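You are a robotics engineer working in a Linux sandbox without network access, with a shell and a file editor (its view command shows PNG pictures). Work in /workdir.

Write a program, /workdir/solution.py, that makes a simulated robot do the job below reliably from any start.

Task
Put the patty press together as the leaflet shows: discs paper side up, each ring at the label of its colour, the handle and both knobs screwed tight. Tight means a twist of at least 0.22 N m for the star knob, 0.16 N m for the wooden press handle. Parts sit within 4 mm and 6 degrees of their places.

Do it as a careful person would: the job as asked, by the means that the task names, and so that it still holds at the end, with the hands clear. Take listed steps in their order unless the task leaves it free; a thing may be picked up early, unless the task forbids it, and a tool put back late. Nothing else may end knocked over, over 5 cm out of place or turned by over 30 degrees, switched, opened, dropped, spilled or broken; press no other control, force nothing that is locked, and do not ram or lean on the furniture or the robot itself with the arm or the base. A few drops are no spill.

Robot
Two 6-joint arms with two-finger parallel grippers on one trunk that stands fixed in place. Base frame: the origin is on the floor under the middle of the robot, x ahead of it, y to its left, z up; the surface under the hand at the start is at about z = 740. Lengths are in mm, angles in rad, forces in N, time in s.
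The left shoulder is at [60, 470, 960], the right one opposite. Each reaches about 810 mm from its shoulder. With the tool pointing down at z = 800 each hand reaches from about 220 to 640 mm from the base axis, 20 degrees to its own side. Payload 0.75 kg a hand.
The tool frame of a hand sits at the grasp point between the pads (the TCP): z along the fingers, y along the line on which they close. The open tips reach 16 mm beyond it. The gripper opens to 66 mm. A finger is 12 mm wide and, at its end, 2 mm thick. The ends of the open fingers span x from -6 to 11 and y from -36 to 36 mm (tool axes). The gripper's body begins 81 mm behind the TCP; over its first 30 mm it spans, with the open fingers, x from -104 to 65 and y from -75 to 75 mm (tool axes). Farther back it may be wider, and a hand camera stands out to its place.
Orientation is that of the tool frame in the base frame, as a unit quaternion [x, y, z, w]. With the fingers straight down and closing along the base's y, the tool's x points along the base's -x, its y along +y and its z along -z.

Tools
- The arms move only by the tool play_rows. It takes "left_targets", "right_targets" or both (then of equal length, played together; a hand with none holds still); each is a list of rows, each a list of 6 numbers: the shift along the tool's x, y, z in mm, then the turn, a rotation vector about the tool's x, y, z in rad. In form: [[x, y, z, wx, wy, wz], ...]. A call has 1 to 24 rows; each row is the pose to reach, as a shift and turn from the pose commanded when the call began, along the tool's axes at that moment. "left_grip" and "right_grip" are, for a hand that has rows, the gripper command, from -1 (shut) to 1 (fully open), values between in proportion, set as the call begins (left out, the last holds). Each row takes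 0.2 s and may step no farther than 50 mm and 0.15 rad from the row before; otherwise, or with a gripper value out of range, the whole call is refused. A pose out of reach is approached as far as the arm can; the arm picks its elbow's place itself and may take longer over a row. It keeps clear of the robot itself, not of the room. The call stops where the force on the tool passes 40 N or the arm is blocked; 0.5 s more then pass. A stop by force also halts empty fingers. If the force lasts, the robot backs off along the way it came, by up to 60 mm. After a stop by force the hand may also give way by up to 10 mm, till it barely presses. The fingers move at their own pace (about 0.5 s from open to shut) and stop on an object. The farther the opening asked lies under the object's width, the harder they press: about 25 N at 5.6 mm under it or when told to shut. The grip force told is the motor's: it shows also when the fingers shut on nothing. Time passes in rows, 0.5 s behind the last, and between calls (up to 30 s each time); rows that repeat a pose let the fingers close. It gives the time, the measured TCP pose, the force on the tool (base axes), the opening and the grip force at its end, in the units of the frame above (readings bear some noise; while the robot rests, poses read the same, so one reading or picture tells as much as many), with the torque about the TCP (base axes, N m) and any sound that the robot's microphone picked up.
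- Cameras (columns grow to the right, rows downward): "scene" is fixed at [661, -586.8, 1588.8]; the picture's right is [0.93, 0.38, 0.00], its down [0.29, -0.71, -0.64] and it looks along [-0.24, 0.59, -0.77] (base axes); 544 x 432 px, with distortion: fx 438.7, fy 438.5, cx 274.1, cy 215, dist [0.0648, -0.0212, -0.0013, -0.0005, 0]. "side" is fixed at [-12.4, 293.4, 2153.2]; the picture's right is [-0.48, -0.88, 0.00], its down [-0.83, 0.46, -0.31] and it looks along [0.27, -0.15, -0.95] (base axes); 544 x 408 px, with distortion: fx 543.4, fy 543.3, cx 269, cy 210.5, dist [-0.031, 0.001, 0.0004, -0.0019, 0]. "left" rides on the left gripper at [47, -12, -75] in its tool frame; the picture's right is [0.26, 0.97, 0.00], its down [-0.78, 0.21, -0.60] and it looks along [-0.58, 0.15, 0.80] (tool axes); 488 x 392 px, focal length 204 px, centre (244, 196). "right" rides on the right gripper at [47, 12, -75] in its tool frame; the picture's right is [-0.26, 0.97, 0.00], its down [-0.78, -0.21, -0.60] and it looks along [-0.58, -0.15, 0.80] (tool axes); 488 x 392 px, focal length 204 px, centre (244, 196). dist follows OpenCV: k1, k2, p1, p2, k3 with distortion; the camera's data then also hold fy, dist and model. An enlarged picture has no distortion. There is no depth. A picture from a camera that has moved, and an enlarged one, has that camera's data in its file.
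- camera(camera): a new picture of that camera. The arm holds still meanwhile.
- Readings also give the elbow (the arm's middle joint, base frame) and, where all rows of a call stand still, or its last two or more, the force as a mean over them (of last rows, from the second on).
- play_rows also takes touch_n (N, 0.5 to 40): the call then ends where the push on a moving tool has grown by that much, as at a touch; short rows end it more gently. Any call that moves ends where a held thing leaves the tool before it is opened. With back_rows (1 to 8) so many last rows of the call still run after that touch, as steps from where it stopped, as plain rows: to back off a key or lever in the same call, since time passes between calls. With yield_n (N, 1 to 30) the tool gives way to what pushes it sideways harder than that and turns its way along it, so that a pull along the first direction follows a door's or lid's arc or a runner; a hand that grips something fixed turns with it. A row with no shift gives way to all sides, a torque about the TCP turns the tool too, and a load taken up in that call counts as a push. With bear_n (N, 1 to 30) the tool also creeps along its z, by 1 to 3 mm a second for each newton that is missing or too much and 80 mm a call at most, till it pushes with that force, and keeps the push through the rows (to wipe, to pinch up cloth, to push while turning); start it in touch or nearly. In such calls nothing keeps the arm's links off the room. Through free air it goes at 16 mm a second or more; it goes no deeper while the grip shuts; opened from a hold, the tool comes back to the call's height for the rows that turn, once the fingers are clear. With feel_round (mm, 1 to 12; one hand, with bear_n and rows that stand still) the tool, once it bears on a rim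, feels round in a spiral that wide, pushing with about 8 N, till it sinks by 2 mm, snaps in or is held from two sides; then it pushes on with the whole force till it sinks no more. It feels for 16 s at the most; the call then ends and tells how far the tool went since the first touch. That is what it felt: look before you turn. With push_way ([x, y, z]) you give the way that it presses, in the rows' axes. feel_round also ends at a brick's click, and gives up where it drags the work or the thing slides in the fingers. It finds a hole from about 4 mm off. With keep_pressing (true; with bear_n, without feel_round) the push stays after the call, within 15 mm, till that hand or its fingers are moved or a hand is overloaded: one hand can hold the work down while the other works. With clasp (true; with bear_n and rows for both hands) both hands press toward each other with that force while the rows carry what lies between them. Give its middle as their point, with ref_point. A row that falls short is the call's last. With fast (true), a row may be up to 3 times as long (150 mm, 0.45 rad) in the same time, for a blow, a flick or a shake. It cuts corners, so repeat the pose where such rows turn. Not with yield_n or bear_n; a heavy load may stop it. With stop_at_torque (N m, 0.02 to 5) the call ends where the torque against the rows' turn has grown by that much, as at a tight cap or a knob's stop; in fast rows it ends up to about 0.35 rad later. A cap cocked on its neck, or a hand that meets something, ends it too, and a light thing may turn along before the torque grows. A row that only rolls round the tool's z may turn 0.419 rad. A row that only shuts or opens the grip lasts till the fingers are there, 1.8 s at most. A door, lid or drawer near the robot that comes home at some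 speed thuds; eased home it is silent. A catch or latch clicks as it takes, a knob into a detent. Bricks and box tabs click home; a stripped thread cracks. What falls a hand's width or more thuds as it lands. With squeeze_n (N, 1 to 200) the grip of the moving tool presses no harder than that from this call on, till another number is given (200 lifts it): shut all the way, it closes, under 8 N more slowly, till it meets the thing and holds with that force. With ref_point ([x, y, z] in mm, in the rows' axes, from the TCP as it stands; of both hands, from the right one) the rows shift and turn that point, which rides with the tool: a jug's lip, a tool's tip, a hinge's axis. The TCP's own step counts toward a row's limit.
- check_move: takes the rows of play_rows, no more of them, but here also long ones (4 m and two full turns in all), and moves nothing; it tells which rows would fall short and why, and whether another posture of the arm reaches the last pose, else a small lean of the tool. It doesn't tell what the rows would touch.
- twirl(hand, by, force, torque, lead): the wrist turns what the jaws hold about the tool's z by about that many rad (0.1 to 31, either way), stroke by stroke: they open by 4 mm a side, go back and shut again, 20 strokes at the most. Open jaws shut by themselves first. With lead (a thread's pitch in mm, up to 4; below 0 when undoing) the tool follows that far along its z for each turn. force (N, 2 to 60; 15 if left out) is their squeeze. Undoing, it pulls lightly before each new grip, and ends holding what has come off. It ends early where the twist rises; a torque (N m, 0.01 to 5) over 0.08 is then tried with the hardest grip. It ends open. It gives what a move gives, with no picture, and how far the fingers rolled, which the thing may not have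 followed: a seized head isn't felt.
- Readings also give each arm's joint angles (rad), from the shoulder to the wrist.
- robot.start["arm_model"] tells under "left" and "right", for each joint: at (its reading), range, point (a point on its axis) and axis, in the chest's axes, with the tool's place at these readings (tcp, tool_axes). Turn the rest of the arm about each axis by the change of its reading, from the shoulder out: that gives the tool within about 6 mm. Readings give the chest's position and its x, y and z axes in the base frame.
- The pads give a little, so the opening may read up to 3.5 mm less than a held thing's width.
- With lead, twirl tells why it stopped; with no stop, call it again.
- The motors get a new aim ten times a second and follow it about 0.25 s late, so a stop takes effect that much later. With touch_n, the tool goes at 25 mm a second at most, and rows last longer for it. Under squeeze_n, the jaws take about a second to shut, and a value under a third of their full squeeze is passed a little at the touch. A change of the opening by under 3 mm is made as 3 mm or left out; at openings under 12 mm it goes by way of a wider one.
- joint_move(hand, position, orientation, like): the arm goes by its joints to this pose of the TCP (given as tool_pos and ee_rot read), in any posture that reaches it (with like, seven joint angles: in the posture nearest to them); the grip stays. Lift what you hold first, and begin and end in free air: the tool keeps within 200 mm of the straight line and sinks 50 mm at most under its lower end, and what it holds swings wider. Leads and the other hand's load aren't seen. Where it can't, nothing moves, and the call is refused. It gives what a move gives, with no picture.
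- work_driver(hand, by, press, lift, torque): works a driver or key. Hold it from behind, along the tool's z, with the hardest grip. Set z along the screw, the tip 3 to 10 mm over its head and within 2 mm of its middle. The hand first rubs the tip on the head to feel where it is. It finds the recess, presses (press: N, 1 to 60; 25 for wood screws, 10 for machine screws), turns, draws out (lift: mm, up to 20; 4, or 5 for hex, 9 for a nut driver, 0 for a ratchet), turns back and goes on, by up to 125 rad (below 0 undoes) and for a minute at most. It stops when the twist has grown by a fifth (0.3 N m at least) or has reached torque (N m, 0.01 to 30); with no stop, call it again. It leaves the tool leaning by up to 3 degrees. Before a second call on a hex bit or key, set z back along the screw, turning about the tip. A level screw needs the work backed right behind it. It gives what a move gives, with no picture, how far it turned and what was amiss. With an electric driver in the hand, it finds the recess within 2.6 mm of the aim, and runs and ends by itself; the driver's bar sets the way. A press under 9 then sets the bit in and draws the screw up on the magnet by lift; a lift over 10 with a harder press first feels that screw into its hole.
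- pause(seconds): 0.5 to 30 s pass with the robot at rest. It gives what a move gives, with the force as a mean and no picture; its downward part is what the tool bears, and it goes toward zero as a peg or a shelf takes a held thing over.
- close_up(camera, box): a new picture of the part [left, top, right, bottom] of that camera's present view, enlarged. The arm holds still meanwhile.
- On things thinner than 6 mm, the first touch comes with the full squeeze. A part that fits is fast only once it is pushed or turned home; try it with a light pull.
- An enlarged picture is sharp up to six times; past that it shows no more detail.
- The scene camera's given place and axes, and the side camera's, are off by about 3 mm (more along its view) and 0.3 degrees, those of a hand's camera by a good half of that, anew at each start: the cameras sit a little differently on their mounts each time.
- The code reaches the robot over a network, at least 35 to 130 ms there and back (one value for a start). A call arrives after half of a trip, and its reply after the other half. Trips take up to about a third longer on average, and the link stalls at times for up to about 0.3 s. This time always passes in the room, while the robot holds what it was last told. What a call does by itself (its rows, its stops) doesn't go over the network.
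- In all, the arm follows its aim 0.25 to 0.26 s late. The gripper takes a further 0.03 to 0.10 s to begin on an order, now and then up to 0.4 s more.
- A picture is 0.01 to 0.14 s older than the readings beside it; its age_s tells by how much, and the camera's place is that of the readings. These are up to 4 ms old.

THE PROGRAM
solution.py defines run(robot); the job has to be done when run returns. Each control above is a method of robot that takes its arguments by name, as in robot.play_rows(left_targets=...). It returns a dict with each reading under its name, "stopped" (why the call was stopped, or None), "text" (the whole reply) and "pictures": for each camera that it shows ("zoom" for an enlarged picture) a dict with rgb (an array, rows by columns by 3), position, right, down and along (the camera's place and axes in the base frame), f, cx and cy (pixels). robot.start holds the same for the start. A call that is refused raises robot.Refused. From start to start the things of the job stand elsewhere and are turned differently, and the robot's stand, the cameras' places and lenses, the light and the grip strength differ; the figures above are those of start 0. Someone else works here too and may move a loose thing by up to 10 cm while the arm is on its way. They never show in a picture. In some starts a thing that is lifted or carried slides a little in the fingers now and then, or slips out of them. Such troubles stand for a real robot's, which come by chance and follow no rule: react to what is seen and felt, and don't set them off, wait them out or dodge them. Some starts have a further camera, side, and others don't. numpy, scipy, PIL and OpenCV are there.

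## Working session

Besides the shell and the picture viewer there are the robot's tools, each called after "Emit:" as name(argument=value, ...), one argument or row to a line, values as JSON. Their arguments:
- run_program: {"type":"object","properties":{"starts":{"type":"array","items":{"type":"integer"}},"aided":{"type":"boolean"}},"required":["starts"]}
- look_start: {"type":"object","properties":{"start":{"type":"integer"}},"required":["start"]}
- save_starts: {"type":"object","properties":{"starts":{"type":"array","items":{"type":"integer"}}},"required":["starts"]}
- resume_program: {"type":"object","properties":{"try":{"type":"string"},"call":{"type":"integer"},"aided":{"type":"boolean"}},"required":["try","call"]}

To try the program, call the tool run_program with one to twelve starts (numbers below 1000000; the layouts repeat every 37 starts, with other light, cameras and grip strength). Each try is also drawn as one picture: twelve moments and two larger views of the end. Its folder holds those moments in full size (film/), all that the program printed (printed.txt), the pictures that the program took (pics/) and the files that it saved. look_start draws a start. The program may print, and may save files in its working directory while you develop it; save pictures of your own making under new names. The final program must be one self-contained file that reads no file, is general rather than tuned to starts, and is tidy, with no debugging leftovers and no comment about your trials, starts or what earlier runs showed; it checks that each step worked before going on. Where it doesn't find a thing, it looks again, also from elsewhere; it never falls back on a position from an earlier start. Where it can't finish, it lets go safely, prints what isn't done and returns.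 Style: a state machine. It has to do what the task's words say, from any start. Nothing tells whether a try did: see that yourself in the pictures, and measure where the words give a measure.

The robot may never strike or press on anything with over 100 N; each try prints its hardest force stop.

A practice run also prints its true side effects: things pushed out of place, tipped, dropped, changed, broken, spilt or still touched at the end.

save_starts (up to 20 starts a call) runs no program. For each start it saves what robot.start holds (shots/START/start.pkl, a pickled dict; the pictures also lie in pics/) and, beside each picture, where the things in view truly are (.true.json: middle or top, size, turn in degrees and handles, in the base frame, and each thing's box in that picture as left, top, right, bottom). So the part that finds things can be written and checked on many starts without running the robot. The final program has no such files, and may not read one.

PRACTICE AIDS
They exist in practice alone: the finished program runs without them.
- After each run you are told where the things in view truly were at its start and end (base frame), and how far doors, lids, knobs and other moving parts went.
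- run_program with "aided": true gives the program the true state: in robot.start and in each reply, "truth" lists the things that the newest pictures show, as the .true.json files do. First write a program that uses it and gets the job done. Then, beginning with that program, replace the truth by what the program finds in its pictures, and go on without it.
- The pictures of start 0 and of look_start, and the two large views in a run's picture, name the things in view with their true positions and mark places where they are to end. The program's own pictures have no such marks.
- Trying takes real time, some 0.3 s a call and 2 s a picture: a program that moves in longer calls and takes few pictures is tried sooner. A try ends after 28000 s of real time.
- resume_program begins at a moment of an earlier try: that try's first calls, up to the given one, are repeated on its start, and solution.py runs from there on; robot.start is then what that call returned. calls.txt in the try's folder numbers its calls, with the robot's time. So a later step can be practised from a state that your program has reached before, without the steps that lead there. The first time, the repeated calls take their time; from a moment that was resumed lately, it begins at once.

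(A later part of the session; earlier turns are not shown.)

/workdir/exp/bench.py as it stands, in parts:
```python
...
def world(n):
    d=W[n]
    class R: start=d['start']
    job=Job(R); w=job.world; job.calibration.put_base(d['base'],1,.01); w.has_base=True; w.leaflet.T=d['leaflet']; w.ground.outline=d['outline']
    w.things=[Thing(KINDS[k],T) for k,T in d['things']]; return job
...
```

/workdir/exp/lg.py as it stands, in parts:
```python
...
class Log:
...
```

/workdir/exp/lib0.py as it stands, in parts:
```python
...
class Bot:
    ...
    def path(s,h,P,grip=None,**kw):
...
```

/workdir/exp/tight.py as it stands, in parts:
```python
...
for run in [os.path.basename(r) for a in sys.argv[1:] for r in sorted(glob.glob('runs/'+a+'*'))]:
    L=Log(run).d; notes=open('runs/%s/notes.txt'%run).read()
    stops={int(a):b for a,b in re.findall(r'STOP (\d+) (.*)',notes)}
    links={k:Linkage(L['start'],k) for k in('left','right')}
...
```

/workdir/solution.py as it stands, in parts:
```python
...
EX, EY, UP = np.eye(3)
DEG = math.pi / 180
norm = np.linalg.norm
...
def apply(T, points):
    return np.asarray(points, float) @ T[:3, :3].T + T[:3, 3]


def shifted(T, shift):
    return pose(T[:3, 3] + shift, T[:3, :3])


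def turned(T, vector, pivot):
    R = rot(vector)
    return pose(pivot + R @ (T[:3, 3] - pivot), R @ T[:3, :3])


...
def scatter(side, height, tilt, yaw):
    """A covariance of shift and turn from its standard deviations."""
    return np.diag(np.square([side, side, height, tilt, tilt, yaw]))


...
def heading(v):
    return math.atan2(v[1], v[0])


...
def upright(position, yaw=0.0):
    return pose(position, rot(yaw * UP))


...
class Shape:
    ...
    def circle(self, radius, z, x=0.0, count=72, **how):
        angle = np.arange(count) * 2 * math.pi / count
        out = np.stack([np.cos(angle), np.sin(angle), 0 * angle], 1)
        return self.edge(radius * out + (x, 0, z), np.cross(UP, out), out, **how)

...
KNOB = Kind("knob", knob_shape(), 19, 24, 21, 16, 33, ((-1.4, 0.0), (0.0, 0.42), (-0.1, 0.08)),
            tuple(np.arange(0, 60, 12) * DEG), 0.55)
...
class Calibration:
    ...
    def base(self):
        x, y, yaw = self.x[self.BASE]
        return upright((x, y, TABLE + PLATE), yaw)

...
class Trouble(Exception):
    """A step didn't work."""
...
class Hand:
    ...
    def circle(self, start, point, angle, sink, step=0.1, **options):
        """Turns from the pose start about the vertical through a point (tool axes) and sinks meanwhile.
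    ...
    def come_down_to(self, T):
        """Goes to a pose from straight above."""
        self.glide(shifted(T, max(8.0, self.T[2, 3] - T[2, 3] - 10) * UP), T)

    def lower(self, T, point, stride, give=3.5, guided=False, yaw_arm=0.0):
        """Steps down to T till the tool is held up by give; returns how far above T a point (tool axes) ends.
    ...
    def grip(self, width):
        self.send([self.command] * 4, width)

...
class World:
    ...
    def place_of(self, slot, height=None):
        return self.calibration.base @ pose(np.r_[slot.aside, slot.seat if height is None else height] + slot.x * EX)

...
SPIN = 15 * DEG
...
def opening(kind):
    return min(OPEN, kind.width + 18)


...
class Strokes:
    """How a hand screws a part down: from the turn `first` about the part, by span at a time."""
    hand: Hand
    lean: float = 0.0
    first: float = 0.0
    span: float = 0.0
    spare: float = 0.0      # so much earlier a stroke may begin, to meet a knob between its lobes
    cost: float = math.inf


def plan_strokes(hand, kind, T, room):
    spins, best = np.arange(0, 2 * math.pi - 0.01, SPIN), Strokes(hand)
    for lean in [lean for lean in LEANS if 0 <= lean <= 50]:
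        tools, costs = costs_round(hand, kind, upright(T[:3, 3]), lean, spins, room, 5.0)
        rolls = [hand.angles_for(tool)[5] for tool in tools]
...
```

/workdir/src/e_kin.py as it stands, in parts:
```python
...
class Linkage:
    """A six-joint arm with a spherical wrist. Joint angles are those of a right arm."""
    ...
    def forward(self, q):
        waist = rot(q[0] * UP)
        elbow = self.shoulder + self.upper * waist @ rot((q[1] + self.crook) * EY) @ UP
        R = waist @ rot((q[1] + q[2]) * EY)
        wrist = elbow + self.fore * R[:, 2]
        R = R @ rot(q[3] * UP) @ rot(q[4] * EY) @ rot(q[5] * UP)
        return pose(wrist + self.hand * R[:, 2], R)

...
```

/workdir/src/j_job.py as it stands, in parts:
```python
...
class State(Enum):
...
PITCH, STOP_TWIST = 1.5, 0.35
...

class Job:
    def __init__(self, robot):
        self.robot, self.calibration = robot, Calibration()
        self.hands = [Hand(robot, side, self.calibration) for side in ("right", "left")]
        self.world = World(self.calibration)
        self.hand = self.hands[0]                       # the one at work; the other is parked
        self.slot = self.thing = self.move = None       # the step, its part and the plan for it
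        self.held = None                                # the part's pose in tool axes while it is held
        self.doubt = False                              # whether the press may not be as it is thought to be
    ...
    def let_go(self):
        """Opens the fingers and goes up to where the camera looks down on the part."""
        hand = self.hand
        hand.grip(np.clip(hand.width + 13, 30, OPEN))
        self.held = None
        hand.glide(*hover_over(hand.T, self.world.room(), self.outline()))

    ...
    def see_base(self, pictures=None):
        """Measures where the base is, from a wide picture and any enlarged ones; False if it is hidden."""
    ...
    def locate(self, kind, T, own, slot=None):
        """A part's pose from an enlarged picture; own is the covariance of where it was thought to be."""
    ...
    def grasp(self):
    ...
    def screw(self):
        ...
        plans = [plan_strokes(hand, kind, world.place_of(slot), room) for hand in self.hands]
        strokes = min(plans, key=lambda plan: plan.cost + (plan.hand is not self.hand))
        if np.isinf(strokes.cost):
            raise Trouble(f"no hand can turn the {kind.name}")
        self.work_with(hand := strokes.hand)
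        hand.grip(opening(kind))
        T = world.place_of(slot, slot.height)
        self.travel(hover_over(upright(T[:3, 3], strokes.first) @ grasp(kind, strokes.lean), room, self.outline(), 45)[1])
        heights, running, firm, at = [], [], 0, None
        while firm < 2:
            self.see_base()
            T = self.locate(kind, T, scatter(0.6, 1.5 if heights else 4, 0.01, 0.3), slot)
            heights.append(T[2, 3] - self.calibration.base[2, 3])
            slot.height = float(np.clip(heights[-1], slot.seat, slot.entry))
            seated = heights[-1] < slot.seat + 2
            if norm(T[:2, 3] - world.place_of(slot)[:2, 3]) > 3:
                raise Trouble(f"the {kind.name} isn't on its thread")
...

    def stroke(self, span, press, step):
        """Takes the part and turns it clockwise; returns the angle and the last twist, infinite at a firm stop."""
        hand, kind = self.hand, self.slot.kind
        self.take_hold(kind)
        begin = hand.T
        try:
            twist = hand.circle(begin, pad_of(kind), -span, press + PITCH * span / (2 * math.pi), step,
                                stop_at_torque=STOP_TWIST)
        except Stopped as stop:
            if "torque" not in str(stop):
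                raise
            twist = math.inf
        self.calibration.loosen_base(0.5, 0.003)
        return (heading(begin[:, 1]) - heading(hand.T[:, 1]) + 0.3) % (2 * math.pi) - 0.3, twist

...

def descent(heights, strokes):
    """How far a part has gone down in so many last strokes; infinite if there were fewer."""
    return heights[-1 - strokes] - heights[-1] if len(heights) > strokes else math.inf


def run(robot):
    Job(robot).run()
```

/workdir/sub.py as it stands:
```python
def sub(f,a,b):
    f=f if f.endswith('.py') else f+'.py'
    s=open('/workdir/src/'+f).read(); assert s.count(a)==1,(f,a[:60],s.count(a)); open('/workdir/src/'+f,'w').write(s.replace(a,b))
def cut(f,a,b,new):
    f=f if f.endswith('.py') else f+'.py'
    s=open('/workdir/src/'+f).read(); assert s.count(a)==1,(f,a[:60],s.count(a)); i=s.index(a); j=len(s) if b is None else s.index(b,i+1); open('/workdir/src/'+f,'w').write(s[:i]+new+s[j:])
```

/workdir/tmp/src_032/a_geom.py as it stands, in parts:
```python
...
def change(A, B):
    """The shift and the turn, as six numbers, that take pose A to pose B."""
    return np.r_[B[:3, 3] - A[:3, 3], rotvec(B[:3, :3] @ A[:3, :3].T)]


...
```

```bash
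cd /workdir && for s in 26 27 20 23; do echo "== $s"; awk '/^\[.*screw handle/{f=1} /^\[.*verify handle/{f=0} f' runs/032_start$s/notes.txt | grep -E "strokes|  at |circle.* -[0-9]+ \[|STOP" | sed -e 's/ *at \[[^]]*\]//' -e 's/ *circle [0-9]* calls//' | paste -s -d' \n' | cut -c1-150; done; ls runs/032_start26; tail -5 runs/032_start26/calls.txt
```

```text
== 26
   strokes right 36 first 90 span 90 cost 5.4    strokes left 36 first 0 span 90 cost 5.2
 [ 0.5 -0.1 62.5]   -90 [ 1.   1.3 93.8] Mz 0.20 w 33.4
 [ 0.8 -0.1 62.2]   -90 [ 1.   0.4 94.3] Mz 0.17 w 33.9
 [ 0.8  0.1 61.5]   -90 [ 0.1  1.1 93.8] Mz 0.21 w 34.1
 [ 0.7  0.2 61. ]   -90 [ 0.7  0.2 94. ] Mz 0.22 w 34.1
 [ 0.7  0.2 60.6]   -90 [ 0.3  1.4 93.2] Mz 0.23 w 33.9
 [ 0.6  0.3 60.2]   -90 [ 0.6  0.2 92.5] Mz 0.20 w 33.7
 [ 0.7  0.3 59.9]   -90 [ 0.9  0.3 92.5] Mz 0.20 w 33.9
 [ 0.7  0.4 59.5]   -90 [ 1.1 -1.1 90.1] Mz 0.22 w 33.4
 [ 0.8  0.4 59.6]   -90 [ 0.8 -1.4 92.8] Mz 0.20 w 34.1
 [ 0.8  0.4 59.3]   -90 [ 0.9  0.1 93.2] Mz 0.20 w 34.1
 [ 0.8  0.3 59. ]   -90 [ 0.3  0.2 90.6] Mz 0.21 w 33.9
 [ 0.7  0.4 58.4]   -65 [ 0.4  0.5 92.1] Mz 0.11 w 34.1
 [ 0.4  0.8 59.1]   -90 [ 0.5  1.7 91.7] Mz 0.20 w 34.1
 [ 0.4  0.8 58.4]   -65 [ 1.1 -0.3 90.6] Mz 0.13 w 33.9
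 [ 0.4  0.8 58.5]   -65 [ 0.4  1.4 91.6] Mz 0.21 w 34.1
 [ 0.1  0.8 58.5]   -65 [ 1.  -0.5 91.2] Mz 0.23 w 34.1
 [ 0.1  0.8 58.1]   -65 [ 0.6 -0.3 87.4] Mz 0.16 w 33.4
 [ 0.   1.1 58.1] 
== 27
   strokes right 36 first 105 span 119 cost 4.8    strokes left 48 first 344 span 59 cost 8.4
 [-0.5 -0.3 62.4]   -119 [ 0.7  0.3 93.9] Mz 0.25 w 33.4
 [-0.5 -0.1 62.5]   -119 [ 0.4  0.6 95.4] Mz 0.20 w 33.8
 [-0.5 -0.1 62.3]   -119 [-0.  -0.9 94.6] Mz 0.32 w 33.8
 [-0.5 -0.1 61.7]   -119 [-0.6 -0.6 88.3] Mz 0.25 w 33.1
 [-0.4  0.4 61.3]   -119 [-0.3  0.3 93.5] Mz 0.22 w 33.8
 [-0.5  0.2 60.8]   -119 [-0.1 -0.3 92.4] Mz 0.20 w 33.4
 [-0.3 -0.1 60.4]   -119 [-0.  -0.3 91.2] Mz 0.30 w 33.4
 [-0.1 -0.1 59.8]   -119 [-0.6 -1.5 91.6] Mz 0.25 w 33.8
 [-0.  -0.  59.3]   -119 [-0.9 -0.7 90.9] Mz 0.25 w 33.8
 [-0.3  0.4 58.9]   -119 [-1.   0.4 90.8] Mz 0.31 w 33.4
 [-0.5  0.5 58.4]   -65 [-0.6 -0.8 91.5] Mz -0.03 w 33.8
 [-0.3  0.4 58. ]   -65 [-0.2  0.5 89.3] Mz -0.05 w 33.4
 [-0.2  0.9 58.2]   -65 [ 0.1  0.4 91.4] Mz -0.02 w 33.8
 [-0.2  1.1 58. ]   -65 [-1.2  0.  89.7] Mz 0.33 w 33.1
 [ 0.2 -0.  57.4]   -65 [-7.2  2.6 94.7] Mz 0.34 w 31.5
 [ 0.5  0.5 57.6]   -65 [-6.1  1.3 95. ] Mz 0.43 w 32.3
 [ 0.7  0.8 57.7]   -65 [-6.9  2.5 94.5] Mz 0.31 w 31.2
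 [ 0.9  0.8 57.7] 
== 20
   strokes right 23 first 105 span 119 cost 4.0    strokes left 48 first 344 span 59 cost 15.1
 [-0.1 -0.1 62.2]   -119 [ 0.5  1.  94. ] Mz 0.13 w 33.6
 [-0.3 -0.3 62.2]   -119 [-0.3 -0.6 93.8] Mz 0.11 w 33.9
 [-0.3 -0.3 61.9]   -119 [ 0.  -0.1 93.7] Mz 0.15 w 33.6
 [-0.1 -0.2 61.6]   -119 [-0.4 -0.4 93.8] Mz 0.18 w 33.9
 [-0.4  0.2 61.2]   -119 [-0.2 -0.1 92.4] Mz 0.16 w 33.6
 [-0.1 -0.3 60.8]   -119 [-0.5 -1.  91.8] Mz 0.17 w 33.6
 [-0.2  0.1 60.4]   -119 [-0.4 -0.  93.1] Mz 0.14 w 33.9
 [-0.3  0.  60. ]   -119 [-0.3 -0.1 91.9] Mz 0.14 w 33.9
 [-0.3  0.5 59.7]   -119 [-1.1 -0.9 91.2] Mz 0.13 w 33.9
 [-0.5  1.  59.3]   -119 [-0.5 -1.  91.1] Mz 0.15 w 33.6
 [-0.4  1.  58.8]   -119 [-0.8 -0.7 90.9] Mz 0.16 w 33.9
 [-0.5  1.2 58.4]   -65 [-1.   0.3 91.2] Mz 0.02 w 34.2
 [-0.1  1.3 58.1]   -65 [-1.9  0.9 90.3] Mz 0.28 w 33.6
 [-0.   0.6 57.9]   -65 [-0.8  0.7 88.2] Mz 0.25 w 33.0
 [ 0.6  0.6 57.8]   -65 [-0.9  0.4 86. ] Mz 0.30 w 32.7
 [ 0.8  0.6 58. ]     STOP 1430 stopped in row 11 (right hand): the torque grew by the amount asked; the commanded pose is now the measured one
 [ 1.   0.2 58.5] 
== 23
   strokes right 42 first 74 span 74 cost 6.7    strokes left 0.0 first 0 span 0 cost inf
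 [ 0.   0.2 62.9]   -74 [ 1.1  0.5 93.1] Mz 0.21 w 33.4
 [ 0.2  0.  62.7]   -74 [ 1.   0.2 95.7] Mz 0.22 w 34.0
 [ 0.4  0.1 62.3]   -74 [ 1.  -0.4 93.1] Mz 0.18 w 33.6
 [ 0.4  0.2 62.2]   -74 [ 1.   1.8 96.9] Mz 0.20 w 33.8
 [ 0.4  0.  61.6]   -74 [ 0.9  1.1 94.3] Mz 0.20 w 33.8
 [ 0.4  0.3 61.3]   -74 [ 0.5  0.1 94.3] Mz 0.26 w 33.8
 [ 0.4  0.4 61.2]   -74 [ 0.5  0.  92.5] Mz 0.22 w 33.6
 [ 0.4  0.2 60.8]   -74 [ 0.6  1.6 93.8] Mz 0.21 w 33.8
 [ 0.3  0.5 60.6]   -74 [ 0.  -1.3 92.8] Mz 0.24 w 34.3
 [ 0.4  0.2 60.2]   -74 [ 0.1 -0.7 93.3] Mz 0.23 w 33.8
 [ 0.4  0.4 60.1]   -74 [ 0.2  0.2 91.6] Mz 0.22 w 33.8
 [ 0.3  0.6 59.7]   -74 [ 0.5  0.7 93.3] Mz 0.13 w 34.0
 [ 0.4  0.3 59.3]   -74 [ 0.1  0.8 91.6] Mz 0.24 w 33.6
 [ 0.4  0.2 59. ]   -74 [ 0.2 -0.6 91.5] Mz 0.25 w 33.8
 [ 0.5  0.3 59. ]   -74 [ 0.4  1.  91. ] Mz 0.19 w 33.8
 [ 0.6  0.3 58.5]   -74 [ 0.6  1.7 92.1] Mz 0.26 w 33.8
 [ 0.5  0.4 58.2]   -65 [ 0.4 -0.1 91.1] Mz 0.16 w 33.8
 [ 0.5  0.3 58.1]   -65 [ 0.2  0.7 89.8] Mz 0.21 w 33.4
 [ 0.5  0.3 57.9]   -65 [ 0.7 -0.6 90.6] Mz 0.21 w 34.0
 [ 0.5  0.3 57.7]   -65 [-0.1  1.2 91. ] Mz 0.44 w 33.8
 [ 0.5  0.4 57.3]   -65 [-0.4  5.5 92.6] Mz 0.73 w 31.5
calls.txt
film
film.png
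log.pkl
notes.txt
pics
printed.txt
solution.py
2179 2626.9 s camera
2180 2627.2 s close_up
2181 2632.8 s play_rows
2182 2633.9 s play_rows
2183 2634.7 s joint_move
```

```bash
cd /workdir && cat > exp/tight2.py <<'E'
from lg import *
import re,glob,os
for run in [os.path.basename(r) for a in sys.argv[1:] for r in sorted(glob.glob('runs/'+a+'*'))]:
    L=Log(run).d; notes=open('runs/%s/notes.txt'%run).read()
    stops={int(a):b for a,b in re.findall(r'STOP (\d+) (.*)',notes)}
    links={k:Linkage(L['start'],k) for k in('left','right')}
    M=[m for m in L['moves'] if m['by']=='follow' and m['by2']=='circle' and m['width']<45 and m['tag'].startswith('screw')]
    groups=[]
    for m in M:
        if not groups or m['n']-groups[-1][-1]['n']>40: groups.append([])
        groups[-1].append(m)
    for g in groups:
        out=[]
        for m in g[-13:]:
            l=links[m['side']]; b=l.forward(m['q'])
            S=any(k in stops for k in(m['n']+1,m['n']+2))
            out.append('   S ' if S else '%3d%s '%(100*(m['M']@b[:3,2])/b[2,2],'g' if -np.degrees(change(l.forward(m['q0']),b)[5])<68 else ' '))
        print(run[:3],run[9:].ljust(2),g[0]['tag'][6:12],'lean %2d'%np.degrees(np.arccos(-b[2,2])),''.join(out))
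E
./py exp/tight2.py 032 031 | sort -k3,3 -s
```

```text
032 20 handle lean 20  11    2    5    2    2   -8    3   -4   -3g  26g  22g  25g    S 
032 21 handle lean 31  -2  -10   -3    0   -3   -5    2g  -7g   3g  -2g   1g  16g    S 
032 22 handle lean 37  14    9   -7    2   21   23    2   16   -6   20g  13g  29g  38g 
032 23 handle lean 42  13   20    5    0   18    6    0   19    7g  10g  24g  21g  46g 
032 24 handle lean 18   4    2   -1    4    0    1   -1    0   -4     S    S 
032 25 handle lean 23   4   10    6    5    3   -4    3    3    3    9   -4     S    S 
032 26 handle lean 36   9   -5    0   -9   -9   -1    1   -7g  16  -14g  10g   7g   4g 
032 27 handle lean 36  -6    2   13    9   12   27   -7g  -8g  -8g  39g  38g  38g  52g 
032 28 handle lean 42   7g  -1g  -4g  -2g   9g  -2g   4g  12g   9g  24g -14g  43g    S 
032 30 handle lean 46 -28    5   -9   -1   -9   -8  -31g  -4g -33g -11g  17g  12g    S 
032 20 knob o lean 38   7    3    2    0    4    1   -2    2  -10    3    3     S   7g 
032 20 knob o lean 29  47g    S    S 
032 20 knob o lean  4   0g   1g   6g   1g   6g   2g   2g   2g   8g   5g   3g    S    S 
032 21 knob o lean 38  18g   7g  13g  -2g   2g  -6g  -1g   7g  12g   4g  12g    S    S 
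032 21 knob o lean 25   9    2   -5    0    6   10    5    3   -6   -5g   0     S    S 
032 22 knob o lean  2   7g   6g   8g   8g   8g   6g   2g  10g   6g   5g  26g    S    S 
032 22 knob o lean  2   5g   5g   4g   4g   8g   3g  -1g   1g   8g   6g   4g    S    S 
032 23 knob o lean 35  -5g   0g   3g  -7g  -1g   3g  -3g   7g  -3g   1g   4g    S    S 
032 23 knob o lean 29  -4    1    0  -11   -2    2  -13  -11  -15  -13  -15g    S    S 
032 24 knob o lean 18   0  -10  -12   -5  -11   -5   -6   -9   -8g -12g   1g    S    S 
032 24 knob o lean  2  10g   2g   1g   8g   8g   7g   8g   1g   8g   9g   8g    S    S 
032 25 knob o lean 42  -9g -10g   0g  -9g  -8g  -5g  -5g  -5g   7g   1g  -9g    S    S 
032 25 knob o lean  1   8    2    6    3g   5    6g   0g   7g   8g   6g   1g    S    S 
032 26 knob o lean  3   9g   2g   2g   1g   4g   2g  -2g  11g   6g   2g   9g    S    S 
032 26 knob o lean  5   1g  10g   1g  15   11g   5g   2g  10g  10g  -2g  31g    S    S 
032 27 knob o lean 36 -13g   1g  -1g   2g  -1g   0g  -7g   3g -11g   0g   3g    S    S 
032 27 knob o lean  0   9g  10g  12g   6g   3g   5g   6g   6g  12g   5g  18g    S    S 
032 28 knob o lean 36  -8g  -4g  -7g  -9g -13g -20g -11g  -7g -15g  -7g  -6g   3g    S 
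032 28 knob o lean 27   1   -4   -8   -8   -8   -1   -8    2   -7g -10g  -7g    S    S 
032 30 knob o lean 52 -10g  -8g   0g -20g  -4g   0g -19g -29g  14g   7g   9g  18g  31g 
032 30 knob o lean 42    S 
032 30 knob o lean 37    S 
032 30 knob o lean 43    S    S 
032 30 knob o lean 29   2    1    0   -1   -2  -10    1    0   -3g -10g  -1g  36g    S 
```

```bash
cd /workdir && cat > tmp/ed.py <<'E'
from sub import *
cut('j_job','''        heights, running, firm, at = [], [], 0, None''','''    def stroke(self''','''        progress, at = Progress(slot), None
        while not progress.tight:
            self.see_base()
            T = self.locate(kind, T, scatter(0.6, 4 if at is None else 1.5, 0.01, 0.3), slot)
            progress.heights.append(height := T[2, 3] - self.calibration.base[2, 3])
            slot.height = float(np.clip(height, slot.seat, slot.entry))
            if norm(T[:2, 3] - world.place_of(slot)[:2, 3]) > 3:
                raise Trouble(f"the {kind.name} isn't on its thread")
            if progress.stalls(10):
                hand.failures[strokes.lean] += 1
                raise Trouble(f"the {kind.name} doesn't go down on its thread")
            start, span = strokes.next_on(kind, T)
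            tool = upright(world.place_of(slot, slot.height)[:3, 3], start) @ grasp(kind, strokes.lean)
            if at is None:
                hand.come_down_to(shifted(tool, 6 * UP))
            else:
                turn = (start - at + 0.5) % (2 * math.pi) - 0.5
                hand.circle(turned(tool, -turn * UP, apply(tool, pad)), pad, turn, -4, 0.125)
            hand.lower(tool, pad, 2.5)
            gently = height < slot.seat + 0.7 + PITCH * span / (2 * math.pi)
            span, step = (min(span, 1.14), 0.05) if gently else (span, 0.11)
            turn, twist = self.stroke(span, 4.0 if progress.stalls(3) else 1.5, step)
            progress.note(start - span, turn, twist)
            hand.grip(opening(kind))
            at, T = start - turn, T @ upright((0, 0, -PITCH * turn / (2 * math.pi)), -turn)
        slot.tight = True
        self.let_go()
        return State.VERIFY

''')
cut('j_job','def descent(heights','def run(robot)','')
sub('j_job','class Job:','''class Progress:
    """What the strokes on a screwed part have shown so far."""

    def __init__(self, slot):
        self.slot, self.heights = slot, []
        self.idle = {}      # the twists of easy strokes, by where they ended: the joints' friction changes with that
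        self.firm = 0       # strokes in a row that have met more twist than is asked
        self.turns = 0.0    # of the fingers, since the part came near its seat

    @property
    def seated(self):
        return self.heights[-1] < self.slot.seat + 2

    @property
    def tight(self):
        """After firm strokes, or after so many turns that the fingers must have been slipping at their full grip."""
        return self.firm >= 2 or self.turns > 2.6

    def stalls(self, strokes):
        """Whether so many last strokes have failed to bring the part nearer to its seat."""
        return not self.seated and len(self.heights) > strokes and self.heights[-1 - strokes] < self.heights[-1] + 0.45

    def note(self, end, turn, twist):
        idle = self.idle.setdefault(round(end / SPIN), [])
        hard = twist - np.median(idle or [STOP_TWIST]) > self.slot.twist + 0.04
        if not hard:
            idle.append(twist)
        self.firm = self.firm + 1 if hard and self.seated else 0
        self.turns += turn / (2 * math.pi) * self.seated


class Job:''')
sub('i_plan','''    spare: float = 0.0      # so much earlier a stroke may begin, to meet a knob between its lobes
    cost: float = math.inf
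''','''    spare: float = 0.0      # so much earlier a stroke may begin
    cost: float = math.inf

    def next_on(self, kind, T):
        """The start and the span of a stroke on a part at T; a knob has to be met between its lobes."""
        late = (self.first + self.spare - heading(T[:, 0])) % (60 * DEG) - self.spare if kind is KNOB else 0.0
        return self.first - late, self.span - late
''')
E
./py tmp/ed.py; ./mk; grep -n "descent" solution.py; sed -n '/def screw/,/def verify/p' src/j_job.py
```

```text
    def screw(self):
        """Turns the part down stroke by stroke, till it is at its seat and takes more twist than is asked."""
        slot, kind, world = self.slot, self.slot.kind, self.world
        room, pad = world.room(), pad_of(kind)
        plans = [plan_strokes(hand, kind, world.place_of(slot), room) for hand in self.hands]
        strokes = min(plans, key=lambda plan: plan.cost + (plan.hand is not self.hand))
        if np.isinf(strokes.cost):
            raise Trouble(f"no hand can turn the {kind.name}")
        self.work_with(hand := strokes.hand)
        hand.grip(opening(kind))
        T = world.place_of(slot, slot.height)
        self.travel(hover_over(upright(T[:3, 3], strokes.first) @ grasp(kind, strokes.lean), room, self.outline(), 45)[1])
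        progress, at = Progress(slot), None
        while not progress.tight:
            self.see_base()
            T = self.locate(kind, T, scatter(0.6, 4 if at is None else 1.5, 0.01, 0.3), slot)
            progress.heights.append(height := T[2, 3] - self.calibration.base[2, 3])
            slot.height = float(np.clip(height, slot.seat, slot.entry))
            if norm(T[:2, 3] - world.place_of(slot)[:2, 3]) > 3:
                raise Trouble(f"the {kind.name} isn't on its thread")
            if progress.stalls(10):
                hand.failures[strokes.lean] += 1
                raise Trouble(f"the {kind.name} doesn't go down on its thread")
            start, span = strokes.next_on(kind, T)
            tool = upright(world.place_of(slot, slot.height)[:3, 3], start) @ grasp(kind, strokes.lean)
            if at is None:
                hand.come_down_to(shifted(tool, 6 * UP))
            else:
                turn = (start - at + 0.5) % (2 * math.pi) - 0.5
                hand.circle(turned(tool, -turn * UP, apply(tool, pad)), pad, turn, -4, 0.125)
            hand.lower(tool, pad, 2.5)
            gently = height < slot.seat + 0.7 + PITCH * span / (2 * math.pi)
            span, step = (min(span, 1.14), 0.05) if gently else (span, 0.11)
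            turn, twist = self.stroke(span, 4.0 if progress.stalls(3) else 1.5, step)
            progress.note(start - span, turn, twist)
            hand.grip(opening(kind))
            at, T = start - turn, T @ upright((0, 0, -PITCH * turn / (2 * math.pi)), -turn)
        slot.tight = True
        self.let_go()
        return State.VERIFY

    def stroke(self, span, press, step):
        """Takes the part and turns it clockwise; returns the angle and the last twist, infinite at a firm stop."""
        hand, kind = self.hand, self.slot.kind
        self.take_hold(kind)
        begin = hand.T
        try:
            twist = hand.circle(begin, pad_of(kind), -span, press + PITCH * span / (2 * math.pi), step,
                                stop_at_torque=STOP_TWIST)
        except Stopped as stop:
            if "torque" not in str(stop):
                raise
            twist = math.inf
        self.calibration.loosen_base(0.5, 0.003)
        return (heading(begin[:, 1]) - heading(hand.T[:, 1]) + 0.3) % (2 * math.pi) - 0.3, twist

    def verify(self):
```

```bash
cd /workdir && cp -r src tmp/src_033 && ./mk spy
```

```text
(no output)
```

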